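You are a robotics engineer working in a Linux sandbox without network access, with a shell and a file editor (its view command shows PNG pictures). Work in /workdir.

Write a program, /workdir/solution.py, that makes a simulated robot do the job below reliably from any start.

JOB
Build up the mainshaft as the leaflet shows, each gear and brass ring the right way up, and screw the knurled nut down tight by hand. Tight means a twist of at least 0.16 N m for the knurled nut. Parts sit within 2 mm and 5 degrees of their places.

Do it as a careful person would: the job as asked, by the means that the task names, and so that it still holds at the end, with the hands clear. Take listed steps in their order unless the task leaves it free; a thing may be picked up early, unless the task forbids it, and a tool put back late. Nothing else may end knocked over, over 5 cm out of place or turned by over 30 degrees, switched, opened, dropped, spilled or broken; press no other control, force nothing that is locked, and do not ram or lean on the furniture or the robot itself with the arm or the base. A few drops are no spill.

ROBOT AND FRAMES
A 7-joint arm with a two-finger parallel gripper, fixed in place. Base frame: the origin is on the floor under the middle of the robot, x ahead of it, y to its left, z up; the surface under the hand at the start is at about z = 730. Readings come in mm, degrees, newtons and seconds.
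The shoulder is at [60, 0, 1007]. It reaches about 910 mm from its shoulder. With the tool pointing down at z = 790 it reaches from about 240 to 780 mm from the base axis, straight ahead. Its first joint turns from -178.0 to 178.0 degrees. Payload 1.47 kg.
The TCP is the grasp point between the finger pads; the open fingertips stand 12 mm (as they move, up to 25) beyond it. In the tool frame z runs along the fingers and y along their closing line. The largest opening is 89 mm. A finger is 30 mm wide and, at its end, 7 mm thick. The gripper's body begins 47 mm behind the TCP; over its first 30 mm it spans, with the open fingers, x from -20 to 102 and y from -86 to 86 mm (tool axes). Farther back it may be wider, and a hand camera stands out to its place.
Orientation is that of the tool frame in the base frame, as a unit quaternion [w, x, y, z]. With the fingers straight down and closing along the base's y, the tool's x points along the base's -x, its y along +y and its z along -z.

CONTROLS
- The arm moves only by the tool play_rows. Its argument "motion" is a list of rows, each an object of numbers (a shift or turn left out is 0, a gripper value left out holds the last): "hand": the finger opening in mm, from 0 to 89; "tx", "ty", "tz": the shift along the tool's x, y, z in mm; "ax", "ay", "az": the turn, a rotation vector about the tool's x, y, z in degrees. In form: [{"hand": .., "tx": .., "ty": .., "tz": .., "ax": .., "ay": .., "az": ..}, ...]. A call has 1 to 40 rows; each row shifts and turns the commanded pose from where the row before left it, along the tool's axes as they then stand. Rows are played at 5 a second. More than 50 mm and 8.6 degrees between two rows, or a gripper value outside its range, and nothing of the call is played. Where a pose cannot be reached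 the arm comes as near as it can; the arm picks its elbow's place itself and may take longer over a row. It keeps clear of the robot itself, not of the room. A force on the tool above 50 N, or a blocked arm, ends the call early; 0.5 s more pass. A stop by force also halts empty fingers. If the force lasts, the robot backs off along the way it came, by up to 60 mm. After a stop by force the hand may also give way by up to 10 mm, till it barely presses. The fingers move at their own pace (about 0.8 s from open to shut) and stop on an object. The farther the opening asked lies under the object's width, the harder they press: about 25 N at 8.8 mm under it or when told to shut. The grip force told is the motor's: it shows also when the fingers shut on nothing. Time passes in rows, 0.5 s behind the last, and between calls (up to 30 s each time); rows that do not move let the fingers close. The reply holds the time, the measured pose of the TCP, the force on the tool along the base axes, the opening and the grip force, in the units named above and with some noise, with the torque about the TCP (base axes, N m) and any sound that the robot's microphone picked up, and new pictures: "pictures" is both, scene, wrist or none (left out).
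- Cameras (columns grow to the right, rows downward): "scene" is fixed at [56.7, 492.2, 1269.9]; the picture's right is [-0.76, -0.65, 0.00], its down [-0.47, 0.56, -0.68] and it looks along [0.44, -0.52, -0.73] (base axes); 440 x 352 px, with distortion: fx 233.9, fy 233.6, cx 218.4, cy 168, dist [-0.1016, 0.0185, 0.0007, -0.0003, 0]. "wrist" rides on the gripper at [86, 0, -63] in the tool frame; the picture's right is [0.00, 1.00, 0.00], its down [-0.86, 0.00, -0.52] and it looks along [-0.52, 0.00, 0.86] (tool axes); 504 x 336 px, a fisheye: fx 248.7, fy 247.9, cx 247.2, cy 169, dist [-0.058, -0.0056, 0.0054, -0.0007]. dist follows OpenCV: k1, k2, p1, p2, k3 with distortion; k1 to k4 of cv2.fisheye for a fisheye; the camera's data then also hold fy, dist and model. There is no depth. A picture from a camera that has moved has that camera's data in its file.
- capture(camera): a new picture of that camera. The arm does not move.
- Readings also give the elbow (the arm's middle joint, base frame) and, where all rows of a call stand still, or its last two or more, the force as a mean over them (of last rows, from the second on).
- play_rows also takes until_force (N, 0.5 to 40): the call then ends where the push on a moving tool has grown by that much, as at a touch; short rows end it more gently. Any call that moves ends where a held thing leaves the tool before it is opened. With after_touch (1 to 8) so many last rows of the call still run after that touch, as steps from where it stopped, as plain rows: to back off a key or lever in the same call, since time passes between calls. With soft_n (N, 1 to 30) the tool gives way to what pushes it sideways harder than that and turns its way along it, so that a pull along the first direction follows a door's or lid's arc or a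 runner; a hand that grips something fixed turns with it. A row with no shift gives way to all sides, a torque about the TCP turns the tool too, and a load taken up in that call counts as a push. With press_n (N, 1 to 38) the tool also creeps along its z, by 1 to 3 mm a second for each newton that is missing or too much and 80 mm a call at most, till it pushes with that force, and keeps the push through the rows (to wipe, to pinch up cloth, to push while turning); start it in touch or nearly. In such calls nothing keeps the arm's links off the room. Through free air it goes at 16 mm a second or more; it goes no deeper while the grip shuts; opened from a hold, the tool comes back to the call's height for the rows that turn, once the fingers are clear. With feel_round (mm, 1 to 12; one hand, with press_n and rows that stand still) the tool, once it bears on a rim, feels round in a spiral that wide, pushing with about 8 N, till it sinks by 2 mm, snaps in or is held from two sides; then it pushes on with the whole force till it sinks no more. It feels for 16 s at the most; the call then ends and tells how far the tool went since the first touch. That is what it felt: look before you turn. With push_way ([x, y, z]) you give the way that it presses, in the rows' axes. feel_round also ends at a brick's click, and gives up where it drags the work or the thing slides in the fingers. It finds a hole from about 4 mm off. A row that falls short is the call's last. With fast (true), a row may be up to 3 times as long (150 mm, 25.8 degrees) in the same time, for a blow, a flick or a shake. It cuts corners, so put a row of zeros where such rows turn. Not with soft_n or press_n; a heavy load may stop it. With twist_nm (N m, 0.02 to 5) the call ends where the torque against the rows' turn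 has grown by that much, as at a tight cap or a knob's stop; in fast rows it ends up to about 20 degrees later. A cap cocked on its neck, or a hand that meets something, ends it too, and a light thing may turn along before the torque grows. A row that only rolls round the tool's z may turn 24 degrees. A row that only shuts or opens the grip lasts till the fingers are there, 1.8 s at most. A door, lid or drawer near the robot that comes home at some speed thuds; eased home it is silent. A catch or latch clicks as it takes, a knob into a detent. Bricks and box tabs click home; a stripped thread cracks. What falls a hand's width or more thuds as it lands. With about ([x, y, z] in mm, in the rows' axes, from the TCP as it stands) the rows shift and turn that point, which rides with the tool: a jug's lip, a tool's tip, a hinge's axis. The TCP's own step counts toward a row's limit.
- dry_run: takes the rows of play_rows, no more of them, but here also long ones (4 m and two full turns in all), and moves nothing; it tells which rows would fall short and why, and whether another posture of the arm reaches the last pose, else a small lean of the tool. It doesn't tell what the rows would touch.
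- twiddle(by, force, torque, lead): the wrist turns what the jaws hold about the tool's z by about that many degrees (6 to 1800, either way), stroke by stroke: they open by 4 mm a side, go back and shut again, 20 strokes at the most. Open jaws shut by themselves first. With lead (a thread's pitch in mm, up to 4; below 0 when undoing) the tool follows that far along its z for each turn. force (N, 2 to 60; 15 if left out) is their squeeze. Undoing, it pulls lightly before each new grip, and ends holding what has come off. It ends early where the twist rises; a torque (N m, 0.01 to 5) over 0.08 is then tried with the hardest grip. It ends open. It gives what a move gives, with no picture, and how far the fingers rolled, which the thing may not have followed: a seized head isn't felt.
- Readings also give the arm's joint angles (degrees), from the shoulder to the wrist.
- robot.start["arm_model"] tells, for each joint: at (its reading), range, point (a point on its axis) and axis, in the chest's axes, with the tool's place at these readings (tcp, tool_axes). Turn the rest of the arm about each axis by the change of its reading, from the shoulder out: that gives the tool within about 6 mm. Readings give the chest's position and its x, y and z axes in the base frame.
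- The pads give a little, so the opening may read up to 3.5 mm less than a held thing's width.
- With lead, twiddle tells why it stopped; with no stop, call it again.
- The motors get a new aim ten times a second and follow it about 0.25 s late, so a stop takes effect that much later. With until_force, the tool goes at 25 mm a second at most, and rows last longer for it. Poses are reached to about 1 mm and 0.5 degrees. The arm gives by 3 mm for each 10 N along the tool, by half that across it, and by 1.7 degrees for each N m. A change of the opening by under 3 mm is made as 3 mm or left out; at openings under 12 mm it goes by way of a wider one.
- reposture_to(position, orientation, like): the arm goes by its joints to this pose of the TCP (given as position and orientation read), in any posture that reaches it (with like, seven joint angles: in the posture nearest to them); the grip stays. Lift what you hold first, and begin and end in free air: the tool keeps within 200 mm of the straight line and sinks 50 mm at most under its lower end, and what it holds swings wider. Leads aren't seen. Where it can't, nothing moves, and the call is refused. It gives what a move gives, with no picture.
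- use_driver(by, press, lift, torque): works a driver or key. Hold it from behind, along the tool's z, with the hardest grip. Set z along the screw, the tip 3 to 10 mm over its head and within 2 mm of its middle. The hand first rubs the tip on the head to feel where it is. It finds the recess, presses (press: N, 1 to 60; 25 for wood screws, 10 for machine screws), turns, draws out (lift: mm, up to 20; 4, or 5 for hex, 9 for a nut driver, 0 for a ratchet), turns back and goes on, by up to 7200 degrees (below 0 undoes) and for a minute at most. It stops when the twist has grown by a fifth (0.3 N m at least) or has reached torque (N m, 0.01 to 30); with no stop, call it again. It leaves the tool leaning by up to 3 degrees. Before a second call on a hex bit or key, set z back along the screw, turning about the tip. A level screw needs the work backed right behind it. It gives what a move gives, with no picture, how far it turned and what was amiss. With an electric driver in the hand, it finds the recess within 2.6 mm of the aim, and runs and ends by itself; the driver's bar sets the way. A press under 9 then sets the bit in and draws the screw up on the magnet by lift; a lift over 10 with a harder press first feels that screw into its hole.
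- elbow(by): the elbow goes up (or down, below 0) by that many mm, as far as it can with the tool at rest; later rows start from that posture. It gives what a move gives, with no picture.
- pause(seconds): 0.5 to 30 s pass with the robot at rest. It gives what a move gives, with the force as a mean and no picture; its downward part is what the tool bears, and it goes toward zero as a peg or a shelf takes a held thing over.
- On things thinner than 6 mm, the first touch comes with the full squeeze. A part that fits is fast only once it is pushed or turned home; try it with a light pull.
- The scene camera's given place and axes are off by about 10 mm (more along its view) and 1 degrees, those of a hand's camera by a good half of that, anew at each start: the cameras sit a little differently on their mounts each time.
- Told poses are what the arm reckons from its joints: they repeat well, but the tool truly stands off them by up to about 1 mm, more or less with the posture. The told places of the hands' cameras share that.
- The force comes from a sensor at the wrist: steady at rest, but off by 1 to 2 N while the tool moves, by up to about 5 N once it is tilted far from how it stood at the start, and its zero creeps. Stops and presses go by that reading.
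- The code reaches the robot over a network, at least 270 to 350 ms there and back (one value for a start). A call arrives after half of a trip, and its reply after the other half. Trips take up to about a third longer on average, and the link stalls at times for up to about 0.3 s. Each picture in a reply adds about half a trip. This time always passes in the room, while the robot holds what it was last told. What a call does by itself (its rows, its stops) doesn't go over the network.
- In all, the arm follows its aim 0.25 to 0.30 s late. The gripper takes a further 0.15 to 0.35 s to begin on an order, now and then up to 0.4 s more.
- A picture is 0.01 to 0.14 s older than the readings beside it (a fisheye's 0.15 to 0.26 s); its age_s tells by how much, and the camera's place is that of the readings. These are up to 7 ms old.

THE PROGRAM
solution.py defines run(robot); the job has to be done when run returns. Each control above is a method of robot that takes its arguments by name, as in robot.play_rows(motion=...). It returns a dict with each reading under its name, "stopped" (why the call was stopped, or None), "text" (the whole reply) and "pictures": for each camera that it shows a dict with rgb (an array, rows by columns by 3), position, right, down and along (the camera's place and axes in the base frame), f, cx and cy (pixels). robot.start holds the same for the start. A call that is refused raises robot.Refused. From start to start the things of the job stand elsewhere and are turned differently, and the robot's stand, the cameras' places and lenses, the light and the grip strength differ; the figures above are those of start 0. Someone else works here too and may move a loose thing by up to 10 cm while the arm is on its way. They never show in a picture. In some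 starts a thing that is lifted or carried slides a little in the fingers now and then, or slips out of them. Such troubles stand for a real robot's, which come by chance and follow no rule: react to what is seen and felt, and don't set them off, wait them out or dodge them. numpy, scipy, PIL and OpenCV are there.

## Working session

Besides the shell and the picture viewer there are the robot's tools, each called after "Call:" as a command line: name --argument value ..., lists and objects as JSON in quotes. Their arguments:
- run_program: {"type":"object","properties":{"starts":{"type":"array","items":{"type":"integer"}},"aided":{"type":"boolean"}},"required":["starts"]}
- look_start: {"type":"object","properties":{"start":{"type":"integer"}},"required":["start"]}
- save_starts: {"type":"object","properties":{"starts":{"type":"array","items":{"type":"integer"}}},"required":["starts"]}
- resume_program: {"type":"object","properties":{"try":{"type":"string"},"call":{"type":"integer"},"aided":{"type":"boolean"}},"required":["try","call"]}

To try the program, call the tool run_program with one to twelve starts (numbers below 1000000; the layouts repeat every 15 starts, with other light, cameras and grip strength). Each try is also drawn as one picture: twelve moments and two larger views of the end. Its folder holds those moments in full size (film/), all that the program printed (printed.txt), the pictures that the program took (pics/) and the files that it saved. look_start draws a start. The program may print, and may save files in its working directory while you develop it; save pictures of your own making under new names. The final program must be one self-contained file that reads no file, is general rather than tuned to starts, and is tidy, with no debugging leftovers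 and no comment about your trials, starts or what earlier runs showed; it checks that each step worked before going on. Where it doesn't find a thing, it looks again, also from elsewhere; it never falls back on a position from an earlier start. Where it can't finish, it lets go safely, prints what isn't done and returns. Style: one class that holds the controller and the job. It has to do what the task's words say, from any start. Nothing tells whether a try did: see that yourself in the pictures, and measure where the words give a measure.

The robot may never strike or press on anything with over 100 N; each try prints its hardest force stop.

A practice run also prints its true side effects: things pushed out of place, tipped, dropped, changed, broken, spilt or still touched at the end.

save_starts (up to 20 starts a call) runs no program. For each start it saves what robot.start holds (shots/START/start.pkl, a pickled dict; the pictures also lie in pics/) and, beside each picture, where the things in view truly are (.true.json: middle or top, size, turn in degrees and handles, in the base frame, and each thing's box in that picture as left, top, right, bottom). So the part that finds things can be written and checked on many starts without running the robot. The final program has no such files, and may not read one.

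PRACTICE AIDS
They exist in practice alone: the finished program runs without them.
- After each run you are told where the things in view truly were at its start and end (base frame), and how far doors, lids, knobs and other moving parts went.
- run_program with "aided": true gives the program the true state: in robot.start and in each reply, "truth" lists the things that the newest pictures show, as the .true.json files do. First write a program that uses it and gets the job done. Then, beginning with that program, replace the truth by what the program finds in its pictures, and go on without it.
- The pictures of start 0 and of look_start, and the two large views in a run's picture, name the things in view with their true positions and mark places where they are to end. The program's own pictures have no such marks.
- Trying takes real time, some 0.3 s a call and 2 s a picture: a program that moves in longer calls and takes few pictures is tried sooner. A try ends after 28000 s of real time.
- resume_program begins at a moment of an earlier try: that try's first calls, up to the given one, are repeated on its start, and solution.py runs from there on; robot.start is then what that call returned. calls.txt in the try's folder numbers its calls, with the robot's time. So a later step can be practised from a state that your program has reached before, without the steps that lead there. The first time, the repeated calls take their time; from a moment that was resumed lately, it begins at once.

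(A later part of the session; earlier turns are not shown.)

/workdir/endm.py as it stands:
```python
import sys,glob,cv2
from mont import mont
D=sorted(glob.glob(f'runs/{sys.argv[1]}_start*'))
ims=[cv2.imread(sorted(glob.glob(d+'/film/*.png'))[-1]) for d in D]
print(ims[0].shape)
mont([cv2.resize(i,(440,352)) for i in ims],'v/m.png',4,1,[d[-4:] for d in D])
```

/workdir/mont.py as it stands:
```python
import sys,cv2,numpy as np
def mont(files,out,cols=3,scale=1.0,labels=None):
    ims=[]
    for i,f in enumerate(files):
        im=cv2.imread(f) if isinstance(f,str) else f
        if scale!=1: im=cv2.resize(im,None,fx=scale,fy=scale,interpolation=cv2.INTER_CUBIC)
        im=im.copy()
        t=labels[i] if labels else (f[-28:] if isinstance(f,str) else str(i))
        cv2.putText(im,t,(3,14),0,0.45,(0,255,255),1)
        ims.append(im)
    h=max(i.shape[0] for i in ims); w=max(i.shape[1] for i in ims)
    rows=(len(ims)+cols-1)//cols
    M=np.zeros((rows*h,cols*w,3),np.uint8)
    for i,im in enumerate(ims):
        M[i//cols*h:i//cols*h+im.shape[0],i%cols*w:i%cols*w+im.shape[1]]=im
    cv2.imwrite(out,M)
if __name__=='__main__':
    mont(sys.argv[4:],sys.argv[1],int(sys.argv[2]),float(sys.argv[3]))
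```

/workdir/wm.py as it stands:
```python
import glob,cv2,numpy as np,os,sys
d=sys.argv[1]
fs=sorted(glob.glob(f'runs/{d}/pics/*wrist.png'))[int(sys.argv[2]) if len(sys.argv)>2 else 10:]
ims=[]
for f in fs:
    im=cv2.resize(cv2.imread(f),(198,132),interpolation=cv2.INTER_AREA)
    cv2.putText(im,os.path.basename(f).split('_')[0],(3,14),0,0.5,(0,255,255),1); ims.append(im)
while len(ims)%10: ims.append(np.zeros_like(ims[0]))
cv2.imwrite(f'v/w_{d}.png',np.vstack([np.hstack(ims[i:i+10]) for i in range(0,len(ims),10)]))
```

Call:
run_program --starts '[5013,5014,5005,4010,6007,6008,6009,6010,6011,6012,6013,6014]'

```text
start 5013: the program ran to its end; ended at 1356 s after 479 calls; force stops 0; side effects: none; picture: runs/053_start5013/film.png
truly, at the start (base frame, mm): mainshaft middle [464.0, 273.0, 815.0], turned 21.0 degrees; gear sleeve middle [214.0, 420.0, 742.0], turned 89.0 degrees; white-marked gear middle [478.0, 535.0, 748.0], turned -87.0 degrees; baulk ring middle [381.0, 530.0, 750.0], turned -87.0 degrees; splined hub middle [409.0, 460.0, 744.0], turned -11.0 degrees; shift collar middle [607.0, 519.0, 738.0], turned -29.0 degrees; baulk ring middle [376.0, 622.0, 750.0], turned -87.0 degrees; gear sleeve middle [245.0, 496.0, 749.0], turned -57.0 degrees; yellow-marked gear middle [483.0, 443.0, 748.0], turned -87.0 degrees; gear spacer middle [280.0, 581.0, 751.0], turned -87.0 degrees; gear sleeve middle [285.0, 83.0, 749.0], turned -166.0 degrees; red-marked gear middle [529.0, 39.0, 748.0], turned 65.0 degrees; baulk ring middle [390.0, 30.0, 750.0], turned -90.0 degrees; splined hub middle [344.0, 94.0, 744.0], turned -88.0 degrees; shift collar middle [641.0, -73.0, 738.0], turned 51.0 degrees; baulk ring middle [390.0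, -62.0, 750.0], turned -90.0 degrees
truly, at the end (base frame, mm): mainshaft middle [464.0, 273.0, 815.0], turned 20.0 degrees; white-marked gear middle [464.0, 273.0, 783.0], turned -94.0 degrees; shift collar middle [463.0, 273.0, 798.0], turned -79.0 degrees; yellow-marked gear middle [464.0, 273.0, 813.0], turned -103.0 degrees; red-marked gear middle [464.0, 273.0, 840.0], turned 88.0 degrees; shift collar middle [464.0, 273.0, 854.0], turned 138.0 degrees; blue-marked gear middle [464.0, 273.0, 869.0], turned -76.0 degrees; sealed bearing middle [464.0, 273.0, 885.0], turned 37.0 degrees; knurled nut middle [464.0, 273.0, 898.0], turned -140.0 degrees; mainshaft leaflet middle [789.0, 295.0, 863.0], turned -87.0 degrees; high gear parts board middle [390.0, 30.0, 740.0], turned -90.0 degrees; low gear parts board middle [381.0, 530.0, 740.0], turned -87.0 degrees
The mainshaft is built up, and the nut bears a twist of 0.28 N m.

start 5014: the program ran to its end; ended at 1400 s after 499 calls; force stops 0; side effects: none; picture: runs/053_start5014/film.png
truly, at the start (base frame, mm): mainshaft middle [492.0, 380.0, 815.0], turned -24.0 degrees; gear sleeve middle [316.0, 374.0, 740.0], turned -99.0 degrees; white-marked gear middle [304.0, 620.0, 748.0], turned -57.0 degrees; baulk ring middle [231.0, 532.0, 750.0], turned -48.0 degrees; splined hub middle [316.0, 482.0, 744.0], turned -172.0 degrees; shift collar middle [226.0, 673.0, 747.0], turned -58.0 degrees; baulk ring middle [170.0, 600.0, 750.0], turned -48.0 degrees; gear sleeve middle [151.0, 407.0, 749.0], turned 65.0 degrees; yellow-marked gear middle [366.0, 528.0, 748.0], turned -48.0 degrees; gear spacer middle [121.0, 508.0, 751.0], turned -48.0 degrees; gear sleeve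 middle [486.0, 39.0, 742.0], turned -43.0 degrees; red-marked gear middle [712.0, 275.0, 745.0], turned 9.0 degrees; baulk ring middle [608.0, 156.0, 750.0], turned -45.0 degrees; splined hub middle [428.0, 144.0, 744.0], turned 127.0 degrees; shift collar middle [742.0, 160.0, 747.0], turned -45.0 degrees; baulk ring middle [673.0, 91.0, 750.0], turned -45.0 degrees
truly, at the end (base frame, mm): mainshaft middle [492.0, 380.0, 815.0], turned -24.0 degrees; white-marked gear middle [492.0, 381.0, 783.0], turned -66.0 degrees; shift collar middle [492.0, 381.0, 798.0], turned -51.0 degrees; yellow-marked gear middle [492.0, 380.0, 813.0], turned -67.0 degrees; red-marked gear middle [493.0, 381.0, 840.0], turned 81.0 degrees; shift collar middle [492.0, 381.0, 854.0], turned -2.0 degrees; blue-marked gear middle [493.0, 381.0, 869.0], turned 6.0 degrees; sealed bearing middle [492.0, 380.0, 885.0], turned -171.0 degrees; knurled nut middle [492.0, 380.0, 898.0], turned -97.0 degrees; mainshaft leaflet middle [786.0, 522.0, 863.0], turned -37.0 degrees; high gear parts board middle [608.0, 156.0, 740.0], turned -45.0 degrees; low gear parts board middle [231.0, 532.0, 740.0], turned -48.0 degrees
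The bearing slipped out of the fingers.
The mainshaft is built up, and the nut bears a twist of 0.27 N m.

start 5005: the program ran to its end; ended at 1572 s after 547 calls; force stops 0; side effects: none; picture: runs/053_start5005/film.png
truly, at the start (base frame, mm): mainshaft middle [554.0, 324.0, 815.0], turned -82.0 degrees; gear sleeve middle [245.0, 386.0, 749.0], turned -139.0 degrees; white-marked gear middle [385.0, 525.0, 748.0], turned 28.0 degrees; baulk ring middle [318.0, 445.0, 750.0], turned -45.0 degrees; splined hub middle [277.0, 274.0, 742.0], turned -149.0 degrees; shift collar middle [410.0, 658.0, 738.0], turned 169.0 degrees; baulk ring middle [253.0, 511.0, 750.0], turned -45.0 degrees; gear sleeve middle [220.0, 350.0, 749.0], turned -82.0 degrees; yellow-marked gear middle [453.0, 450.0, 748.0], turned -45.0 degrees; gear spacer middle [210.0, 415.0, 751.0], turned -45.0 degrees; gear sleeve middle [657.0, -32.0, 749.0], turned 103.0 degrees; red-marked gear middle [805.0, 191.0, 745.0], turned -2.0 degrees; baulk ring middle [681.0, 83.0, 750.0], turned -43.0 degrees; splined hub middle [627.0, 127.0, 744.0], turned 174.0 degrees; shift collar middle [875.0, 125.0, 743.0], turned -155.0 degrees; baulk ring middle [749.0, 20.0, 750.0], turned -43.0 degrees
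truly, at the end (base frame, mm): mainshaft middle [554.0, 324.0, 815.0], turned -82.0 degrees; white-marked gear middle [554.0, 324.0, 783.0], turned -5.0 degrees; shift collar middle [555.0, 324.0, 798.0], turned -177.0 degrees; yellow-marked gear middle [555.0, 324.0, 813.0], turned -92.0 degrees; red-marked gear middle [555.0, 323.0, 840.0], turned 84.0 degrees; shift collar middle [554.0, 324.0, 854.0], turned -147.0 degrees; blue-marked gear middle [554.0, 324.0, 869.0], turned -60.0 degrees; sealed bearing middle [555.0, 324.0, 885.0], turned -145.0 degrees; knurled nut middle [554.0, 324.0, 898.0], turned 43.0 degrees; mainshaft leaflet middle [762.0, 578.0, 863.0], turned -46.0 degrees; low gear parts board middle [318.0, 446.0, 740.0], turned -45.0 degrees; high gear parts board middle [681.0, 83.0, 740.0], turned -43.0 degrees
The collar slipped out of the fingers.
The collar slipped out of the fingers.
The collar slipped out of the fingers.
The blue gear slipped out of the fingers.
The blue gear slipped out of the fingers.
The mainshaft is built up, and the nut bears a twist of 0.30 N m.

start 4010: the program ran to its end; ended at 1339 s after 473 calls; force stops 0; side effects: none; picture: runs/053_start4010/film.png
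truly, at the start (base frame, mm): mainshaft middle [622.0, 151.0, 815.0], turned -14.0 degrees; gear sleeve middle [382.0, 380.0, 743.0], turned 27.0 degrees; white-marked gear middle [638.0, 390.0, 748.0], turned -90.0 degrees; baulk ring middle [540.0, 390.0, 750.0], turned -90.0 degrees; splined hub middle [505.0, 271.0, 744.0], turned -123.0 degrees; shift collar middle [740.0, 323.0, 738.0], turned -97.0 degrees; baulk ring middle [540.0, 482.0, 750.0], turned -90.0 degrees; gear sleeve middle [564.0, 264.0, 749.0], turned -2.0 degrees; yellow-marked gear middle [638.0, 298.0, 748.0], turned -90.0 degrees; gear spacer middle [442.0, 445.0, 751.0], turned -90.0 degrees; gear sleeve middle [372.0, -187.0, 742.0], turned -91.0 degrees; red-marked gear middle [690.0, -134.0, 747.0], turned 151.0 degrees; baulk ring middle [540.0, -120.0, 750.0], turned -90.0 degrees; splined hub middle [467.0, 22.0, 742.0], turned -148.0 degrees; shift collar middle [701.0, -238.0, 743.0], turned -3.0 degrees; baulk ring middle [540.0, -212.0, 750.0], turned -90.0 degrees
truly, at the end (base frame, mm): mainshaft middle [622.0, 151.0, 815.0], turned -14.0 degrees; white-marked gear middle [622.0, 151.0, 783.0], turned -85.0 degrees; shift collar middle [622.0, 152.0, 798.0], turned -138.0 degrees; yellow-marked gear middle [622.0, 151.0, 813.0], turned -126.0 degrees; red-marked gear middle [622.0, 151.0, 840.0], turned -123.0 degrees; shift collar middle [622.0, 151.0, 854.0], turned 96.0 degrees; blue-marked gear middle [622.0, 152.0, 869.0], turned -45.0 degrees; sealed bearing middle [622.0, 151.0, 885.0], turned 144.0 degrees; knurled nut middle [622.0, 151.0, 898.0], turned -56.0 degrees; mainshaft leaflet middle [942.0, 217.0, 863.0], turned -101.0 degrees; low gear parts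 board middle [540.0, 390.0, 740.0], turned -90.0 degrees; high gear parts board middle [540.0, -120.0, 740.0], turned -90.0 degrees
The mainshaft is built up, and the nut bears a twist of 0.28 N m.

start 6007: the program ran to its end; ended at 1357 s after 478 calls; force stops 0; side effects: none; picture: runs/053_start6007/film.png
truly, at the start (base frame, mm): mainshaft middle [214.0, -475.0, 815.0], turned 3.0 degrees; gear sleeve middle [342.0, -457.0, 740.0], turned -144.0 degrees; white-marked gear middle [495.0, -563.0, 748.0], turned 156.0 degrees; baulk ring middle [490.0, -440.0, 750.0], turned -180.0 degrees; splined hub middle [360.0, -313.0, 744.0], turned -159.0 degrees; shift collar middle [364.0, -638.0, 738.0], turned -44.0 degrees; baulk ring middle [582.0, -440.0, 750.0], turned -180.0 degrees; gear sleeve middle [594.0, -380.0, 749.0], turned 136.0 degrees; yellow-marked gear middle [398.0, -538.0, 748.0], turned -180.0 degrees; gear spacer middle [545.0, -342.0, 751.0], turned -180.0 degrees; gear sleeve middle [-112.0, -502.0, 749.0], turned -13.0 degrees; red-marked gear middle [-38.0, -531.0, 748.0], turned 3.0 degrees; baulk ring middle [-20.0, -440.0, 750.0], turned 180.0 degrees; splined hub middle [101.0, -364.0, 744.0], turned 155.0 degrees; shift collar middle [109.0, -664.0, 738.0], turned -51.0 degrees; baulk ring middle [-112.0, -440.0, 750.0], turned -180.0 degrees
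truly, at the end (base frame, mm): mainshaft middle [214.0, -475.0, 815.0], turned 3.0 degrees; white-marked gear middle [214.0, -475.0, 783.0], turned 154.0 degrees; shift collar middle [214.0, -475.0, 798.0], turned 117.0 degrees; yellow-marked gear middle [214.0, -475.0, 813.0], turned 158.0 degrees; red-marked gear middle [214.0, -475.0, 840.0], turned 31.0 degrees; shift collar middle [214.0, -476.0, 854.0], turned 10.0 degrees; blue-marked gear middle [214.0, -476.0, 869.0], turned -122.0 degrees; sealed bearing middle [214.0, -475.0, 885.0], turned 48.0 degrees; knurled nut middle [214.0, -475.0, 898.0], turned 110.0 degrees; high gear parts board middle [-20.0, -440.0, 740.0], turned -180.0 degrees; low gear parts board middle [490.0, -440.0, 740.0], turned -180.0 degrees; mainshaft leaflet middle [173.0, -863.0, 863.0], turned -169.0 degrees
The mainshaft is built up, and the nut bears a twist of 0.26 N m.

start 6008: the program ran to its end; ended at 1316 s after 463 calls; force stops 0; side effects: none; picture: runs/053_start6008/film.png
truly, at the start (base frame, mm): mainshaft middle [185.0, -480.0, 815.0], turned 180.0 degrees; gear sleeve middle [403.0, -366.0, 749.0], turned -63.0 degrees; white-marked gear middle [430.0, -540.0, 748.0], turned 168.0 degrees; baulk ring middle [440.0, -440.0, 750.0], turned 180.0 degrees; splined hub middle [301.0, -461.0, 743.0], turned -121.0 degrees; shift collar middle [580.0, -584.0, 743.0], turned 90.0 degrees; baulk ring middle [532.0, -440.0, 750.0], turned -180.0 degrees; gear sleeve middle [554.0, -305.0, 749.0], turned -80.0 degrees; yellow-marked gear middle [348.0, -538.0, 748.0], turned 180.0 degrees; gear spacer middle [495.0, -342.0, 751.0], turned -180.0 degrees; gear sleeve middle [4.0,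 -301.0, 749.0], turned -73.0 degrees; red-marked gear middle [-84.0, -536.0, 748.0], turned 180.0 degrees; baulk ring middle [-84.0, -438.0, 750.0], turned 180.0 degrees; splined hub middle [16.0, -369.0, 744.0], turned 33.0 degrees; shift collar middle [-27.0, -616.0, 738.0], turned 88.0 degrees; baulk ring middle [-176.0, -438.0, 750.0], turned 180.0 degrees
truly, at the end (base frame, mm): mainshaft middle [185.0, -480.0, 815.0], turned 180.0 degrees; white-marked gear middle [185.0, -480.0, 783.0], turned 153.0 degrees; shift collar middle [185.0, -480.0, 798.0], turned 129.0 degrees; yellow-marked gear middle [185.0, -480.0, 813.0], turned 165.0 degrees; shift collar middle [185.0, -480.0, 854.0], turned 38.0 degrees; blue-marked gear middle [186.0, -480.0, 869.0], turned -146.0 degrees; sealed bearing middle [185.0, -480.0, 885.0], turned -15.0 degrees; knurled nut middle [185.0, -480.0, 898.0], turned -30.0 degrees; low gear parts board middle [440.0, -440.0, 740.0], turned -180.0 degrees; high gear parts board middle [-84.0, -438.0, 740.0], turned 180.0 degrees; mainshaft leaflet middle [179.0, -842.0, 863.0], turned -167.0 degrees
The mainshaft is built up, and the nut bears a twist of 0.30 N m.

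start 6009: the program ran to its end; ended at 1397 s after 497 calls; force stops 0; side effects: none; picture: runs/053_start6009/film.png
truly, at the start (base frame, mm): mainshaft middle [390.0, 387.0, 815.0], turned -49.0 degrees; gear sleeve middle [277.0, 449.0, 749.0], turned -168.0 degrees; white-marked gear middle [311.0, 646.0, 748.0], turned -45.0 degrees; baulk ring middle [241.0, 577.0, 750.0], turned -45.0 degrees; splined hub middle [129.0, 477.0, 742.0], turned -156.0 degrees; shift collar middle [472.0, 649.0, 738.0], turned -148.0 degrees; baulk ring middle [176.0, 642.0, 750.0], turned -45.0 degrees; gear sleeve middle [254.0, 681.0, 749.0], turned -39.0 degrees; yellow-marked gear middle [376.0, 581.0, 748.0], turned -45.0 degrees; gear spacer middle [133.0, 546.0, 751.0], turned -45.0 degrees; gear sleeve middle [503.0, 260.0, 749.0], turned 48.0 degrees; red-marked gear middle [661.0, 302.0, 748.0], turned 0.0 degrees; baulk ring middle [608.0, 226.0, 750.0], turned -45.0 degrees; splined hub middle [447.0, 242.0, 744.0], turned 111.0 degrees; shift collar middle [734.0, 451.0, 738.0], turned 35.0 degrees; baulk ring middle [673.0, 161.0, 750.0], turned -45.0 degrees
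truly, at the end (base frame, mm): mainshaft middle [390.0, 388.0, 815.0], turned -49.0 degrees; white-marked gear middle [391.0, 387.0, 783.0], turned -26.0 degrees; shift collar middle [390.0, 387.0, 798.0], turned -5.0 degrees; yellow-marked gear middle [391.0, 387.0, 813.0], turned -55.0 degrees; red-marked gear middle [390.0, 388.0, 840.0], turned 30.0 degrees; shift collar middle [390.0, 387.0, 854.0], turned 121.0 degrees; blue-marked gear middle [391.0, 388.0, 869.0], turned -35.0 degrees; sealed bearing middle [391.0, 387.0, 885.0], turned -49.0 degrees; knurled nut middle [390.0, 388.0, 898.0], turned 78.0 degrees; low gear parts board middle [242.0, 577.0, 740.0], turned -45.0 degrees; high gear parts board middle [608.0, 227.0, 740.0], turned -45.0 degrees
The ring slipped out of the fingers.
The nut slipped out of the fingers.
The mainshaft is built up, and the nut bears a twist of 0.24 N m.

start 6010: the program ran to its end; ended at 1401 s after 489 calls; force stops 0; side effects: none; picture: runs/053_start6010/film.png
truly, at the start (base frame, mm): mainshaft middle [554.0, 324.0, 815.0], turned -82.0 degrees; gear sleeve middle [245.0, 386.0, 749.0], turned -139.0 degrees; white-marked gear middle [385.0, 525.0, 748.0], turned 28.0 degrees; baulk ring middle [318.0, 445.0, 750.0], turned -45.0 degrees; splined hub middle [277.0, 274.0, 742.0], turned -149.0 degrees; shift collar middle [410.0, 658.0, 738.0], turned 169.0 degrees; baulk ring middle [253.0, 511.0, 750.0], turned -45.0 degrees; gear sleeve middle [220.0, 350.0, 749.0], turned -82.0 degrees; yellow-marked gear middle [453.0, 450.0, 748.0], turned -45.0 degrees; gear spacer middle [210.0, 415.0, 751.0], turned -45.0 degrees; gear sleeve middle [657.0, -32.0, 749.0], turned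 103.0 degrees; red-marked gear middle [805.0, 191.0, 745.0], turned -2.0 degrees; baulk ring middle [681.0, 83.0, 750.0], turned -43.0 degrees; splined hub middle [627.0, 127.0, 744.0], turned 174.0 degrees; shift collar middle [875.0, 125.0, 743.0], turned -155.0 degrees; baulk ring middle [749.0, 20.0, 750.0], turned -43.0 degrees
truly, at the end (base frame, mm): mainshaft middle [554.0, 324.0, 815.0], turned -82.0 degrees; white-marked gear middle [555.0, 324.0, 783.0], turned 30.0 degrees; shift collar middle [554.0, 323.0, 798.0], turned 178.0 degrees; yellow-marked gear middle [555.0, 324.0, 813.0], turned -82.0 degrees; red-marked gear middle [555.0, 324.0, 840.0], turned 81.0 degrees; shift collar middle [555.0, 324.0, 854.0], turned -107.0 degrees; blue-marked gear middle [555.0, 324.0, 869.0], turned 10.0 degrees; sealed bearing middle [554.0, 324.0, 885.0], turned -145.0 degrees; knurled nut middle [554.0, 324.0, 898.0], turned 62.0 degrees; mainshaft leaflet middle [762.0, 578.0, 863.0], turned -46.0 degrees; low gear parts board middle [318.0, 445.0, 740.0], turned -45.0 degrees; high gear parts board middle [681.0, 83.0, 740.0], turned -43.0 degrees
The mainshaft is built up, and the nut bears a twist of 0.30 N m.

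start 6011: the program ran to its end; ended at 1380 s after 476 calls; force stops 0; side effects: none; picture: runs/053_start6011/film.png
truly, at the start (base frame, mm): mainshaft middle [544.0, 296.0, 815.0], turned 36.0 degrees; gear sleeve middle [457.0, 376.0, 740.0], turned -72.0 degrees; white-marked gear middle [499.0, 579.0, 739.0], turned -107.0 degrees; baulk ring middle [300.0, 446.0, 750.0], turned -40.0 degrees; splined hub middle [365.0, 346.0, 744.0], turned 72.0 degrees; shift collar middle [451.0, 657.0, 738.0], turned -159.0 degrees; baulk ring middle [229.0, 504.0, 750.0], turned -40.0 degrees; gear sleeve middle [239.0, 380.0, 749.0], turned 157.0 degrees; yellow-marked gear middle [433.0, 463.0, 748.0], turned -40.0 degrees; gear spacer middle [195.0, 405.0, 751.0], turned -40.0 degrees; gear sleeve middle [570.0, 112.0, 749.0], turned -65.0 degrees; red-marked gear middle [812.0, 210.0, 739.0], turned -21.0 degrees; baulk ring middle [679.0, 85.0, 750.0], turned -45.0 degrees; splined hub middle [519.0, 82.0, 744.0], turned -160.0 degrees; shift collar middle [851.0, 76.0, 747.0], turned -46.0 degrees; baulk ring middle [744.0, 20.0, 750.0], turned -45.0 degrees
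truly, at the end (base frame, mm): mainshaft middle [545.0, 296.0, 815.0], turned 36.0 degrees; white-marked gear middle [545.0, 295.0, 783.0], turned -86.0 degrees; shift collar middle [544.0, 296.0, 798.0], turned -143.0 degrees; yellow-marked gear middle [545.0, 295.0, 813.0], turned -68.0 degrees; red-marked gear middle [545.0, 295.0, 840.0], turned 40.0 degrees; shift collar middle [544.0, 296.0, 854.0], turned 38.0 degrees; blue-marked gear middle [545.0, 296.0, 869.0], turned -24.0 degrees; sealed bearing middle [545.0, 296.0, 885.0], turned 150.0 degrees; knurled nut middle [545.0, 296.0, 898.0], turned -61.0 degrees; high gear parts board middle [679.0, 85.0, 740.0], turned -45.0 degrees; mainshaft leaflet middle [804.0, 509.0, 863.0], turned -44.0 degrees; low gear parts board middle [300.0, 446.0, 740.0], turned -40.0 degrees
The mainshaft is built up, and the nut bears a twist of 0.28 N m.

start 6012: the program ran to its end; ended at 1407 s after 496 calls; force stops 0; side effects: none; picture: runs/053_start6012/film.png
truly, at the start (base frame, mm): mainshaft middle [630.0, -115.0, 815.0], turned -90.0 degrees; gear sleeve middle [418.0, 100.0, 742.0], turned 89.0 degrees; white-marked gear middle [818.0, 145.0, 739.0], turned 63.0 degrees; baulk ring middle [590.0, 140.0, 750.0], turned -90.0 degrees; splined hub middle [563.0, 64.0, 744.0], turned 101.0 degrees; shift collar middle [730.0, 259.0, 746.0], turned -24.0 degrees; baulk ring middle [590.0, 232.0, 750.0], turned -90.0 degrees; gear sleeve middle [436.0, 286.0, 740.0], turned 115.0 degrees; yellow-marked gear middle [688.0, 48.0, 748.0], turned -90.0 degrees; gear spacer middle [492.0, 195.0, 751.0], turned -90.0 degrees; gear sleeve middle [539.0, -387.0, 749.0], turned -174.0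 degrees; red-marked gear middle [700.0, -344.0, 748.0], turned 93.0 degrees; baulk ring middle [590.0, -370.0, 750.0], turned -90.0 degrees; splined hub middle [609.0, -230.0, 742.0], turned -165.0 degrees; shift collar middle [788.0, -323.0, 738.0], turned -18.0 degrees; baulk ring middle [590.0, -462.0, 750.0], turned -90.0 degrees
truly, at the end (base frame, mm): mainshaft middle [630.0, -115.0, 815.0], turned -90.0 degrees; white-marked gear middle [630.0, -115.0, 783.0], turned 51.0 degrees; shift collar middle [630.0, -115.0, 798.0], turned 19.0 degrees; yellow-marked gear middle [630.0, -115.0, 813.0], turned -122.0 degrees; red-marked gear middle [631.0, -115.0, 840.0], turned 133.0 degrees; shift collar middle [630.0, -115.0, 854.0], turned 55.0 degrees; blue-marked gear middle [630.0, -115.0, 869.0], turned -62.0 degrees; sealed bearing middle [630.0, -115.0, 885.0], turned 57.0 degrees; knurled nut middle [630.0, -115.0, 898.0], turned 16.0 degrees; high gear parts board middle [590.0, -370.0, 740.0], turned -90.0 degrees; low gear parts board middle [590.0, 140.0, 740.0], turned -90.0 degrees; mainshaft leaflet middle [979.0, -143.0, 863.0], turned -104.0 degrees
The red gear slipped out of the fingers.
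The mainshaft is built up, and the nut bears a twist of 0.30 N m.

start 6013: the program ran to its end; ended at 1447 s after 513 calls; force stops 0; side effects: none; picture: runs/053_start6013/film.png
truly, at the start (base frame, mm): mainshaft middle [501.0, 357.0, 815.0], turned -138.0 degrees; gear sleeve middle [100.0, 537.0, 749.0], turned -180.0 degrees; white-marked gear middle [374.0, 692.0, 739.0], turned -104.0 degrees; baulk ring middle [239.0, 521.0, 750.0], turned -46.0 degrees; splined hub middle [281.0, 567.0, 744.0], turned -122.0 degrees; shift collar middle [237.0, 688.0, 747.0], turned 119.0 degrees; baulk ring middle [175.0, 588.0, 750.0], turned -46.0 degrees; gear sleeve middle [157.0, 406.0, 749.0], turned 80.0 degrees; yellow-marked gear middle [373.0, 523.0, 748.0], turned -46.0 degrees; gear spacer middle [130.0, 493.0, 751.0], turned -46.0 degrees; gear sleeve middle [549.0, -5.0, 744.0], turned -75.0 degrees; red-marked gear middle [658.0, 228.0, 748.0], turned -134.0 degrees; baulk ring middle [608.0, 156.0, 750.0], turned -45.0 degrees; splined hub middle [413.0, 164.0, 741.0], turned 54.0 degrees; shift collar middle [714.0, 185.0, 747.0], turned 124.0 degrees; baulk ring middle [673.0, 91.0, 750.0], turned -45.0 degrees
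truly, at the end (base frame, mm): mainshaft middle [501.0, 357.0, 815.0], turned -138.0 degrees; white-marked gear middle [501.0, 357.0, 783.0], turned -95.0 degrees; shift collar middle [502.0, 357.0, 798.0], turned 105.0 degrees; yellow-marked gear middle [502.0, 357.0, 813.0], turned -75.0 degrees; red-marked gear middle [501.0, 358.0, 840.0], turned -134.0 degrees; shift collar middle [501.0, 357.0, 854.0], turned 140.0 degrees; blue-marked gear middle [501.0, 357.0, 869.0], turned -11.0 degrees; sealed bearing middle [501.0, 357.0, 885.0], turned 21.0 degrees; knurled nut middle [501.0, 357.0, 898.0], turned 4.0 degrees; high gear parts board middle [608.0, 156.0, 740.0], turned -45.0 degrees; mainshaft leaflet middle [649.0, 682.0, 863.0], turned -46.0 degrees; low gear parts board middle [239.0, 521.0, 740.0], turned -46.0 degrees
The yellow gear slipped out of the fingers.
The collar slipped out of the fingers.
The collar slipped out of the fingers.
The blue gear slipped out of the fingers.
The nut slipped out of the fingers.
The mainshaft is built up, and the nut bears a twist of 0.30 N m.

start 6014: the program ran to its end; ended at 1294 s after 458 calls; force stops 0; side effects: none; picture: runs/053_start6014/film.png
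truly, at the start (base frame, mm): mainshaft middle [527.0, 223.0, 815.0], turned -45.0 degrees; gear sleeve middle [189.0, 408.0, 749.0], turned 17.0 degrees; white-marked gear middle [387.0, 444.0, 748.0], turned -45.0 degrees; baulk ring middle [318.0, 375.0, 750.0], turned -45.0 degrees; splined hub middle [346.0, 202.0, 742.0], turned -158.0 degrees; shift collar middle [377.0, 550.0, 743.0], turned -106.0 degrees; baulk ring middle [253.0, 440.0, 750.0], turned -45.0 degrees; gear sleeve middle [372.0, 288.0, 749.0], turned 126.0 degrees; yellow-marked gear middle [453.0, 379.0, 748.0], turned -45.0 degrees; gear spacer middle [210.0, 345.0, 751.0], turned -45.0 degrees; gear sleeve middle [660.0, 94.0, 749.0], turned 148.0 degrees; red-marked gear middle [767.0, 81.0, 748.0], turned 120.0 degrees; baulk ring middle [679.0, 14.0, 750.0], turned -45.0 degrees; splined hub middle [820.0, -17.0, 744.0], turned -179.0 degrees; shift collar middle [814.0, 201.0, 738.0], turned -153.0 degrees; baulk ring middle [744.0, -51.0, 750.0], turned -45.0 degrees
truly, at the end (base frame, mm): mainshaft middle [527.0, 223.0, 815.0], turned -45.0 degrees; white-marked gear middle [527.0, 223.0, 783.0], turned -79.0 degrees; shift collar middle [527.0, 223.0, 798.0], turned -90.0 degrees; yellow-marked gear middle [527.0, 222.0, 813.0], turned -69.0 degrees; red-marked gear middle [527.0, 222.0, 840.0], turned 176.0 degrees; shift collar middle [527.0, 223.0, 854.0], turned -73.0 degrees; blue-marked gear middle [527.0, 223.0, 869.0], turned 20.0 degrees; sealed bearing middle [527.0, 223.0, 885.0], turned 65.0 degrees; knurled nut middle [527.0, 223.0, 898.0], turned -131.0 degrees; high gear parts board middle [679.0, 14.0, 740.0], turned -45.0 degrees; low gear parts board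 middle [318.0, 375.0, 740.0], turned -45.0 degrees; mainshaft leaflet middle [755.0, 522.0, 863.0], turned -50.0 degrees
The mainshaft is built up, and the nut bears a twist of 0.26 N m.
```

```bash
cd /workdir && python3 wm.py 053_start6008 && python3 endm.py 053 && for d in runs/053_*; do echo "$d pics=$(ls $d/pics/*.png | wc -l)"; done
```

```text
(400, 640, 3)
runs/053_start4010 pics=74
runs/053_start5005 pics=105
runs/053_start5013 pics=73
runs/053_start5014 pics=81
runs/053_start6007 pics=74
runs/053_start6008 pics=70
runs/053_start6009 pics=81
runs/053_start6010 pics=80
runs/053_start6011 pics=76
runs/053_start6012 pics=83
runs/053_start6013 pics=89
runs/053_start6014 pics=72
```

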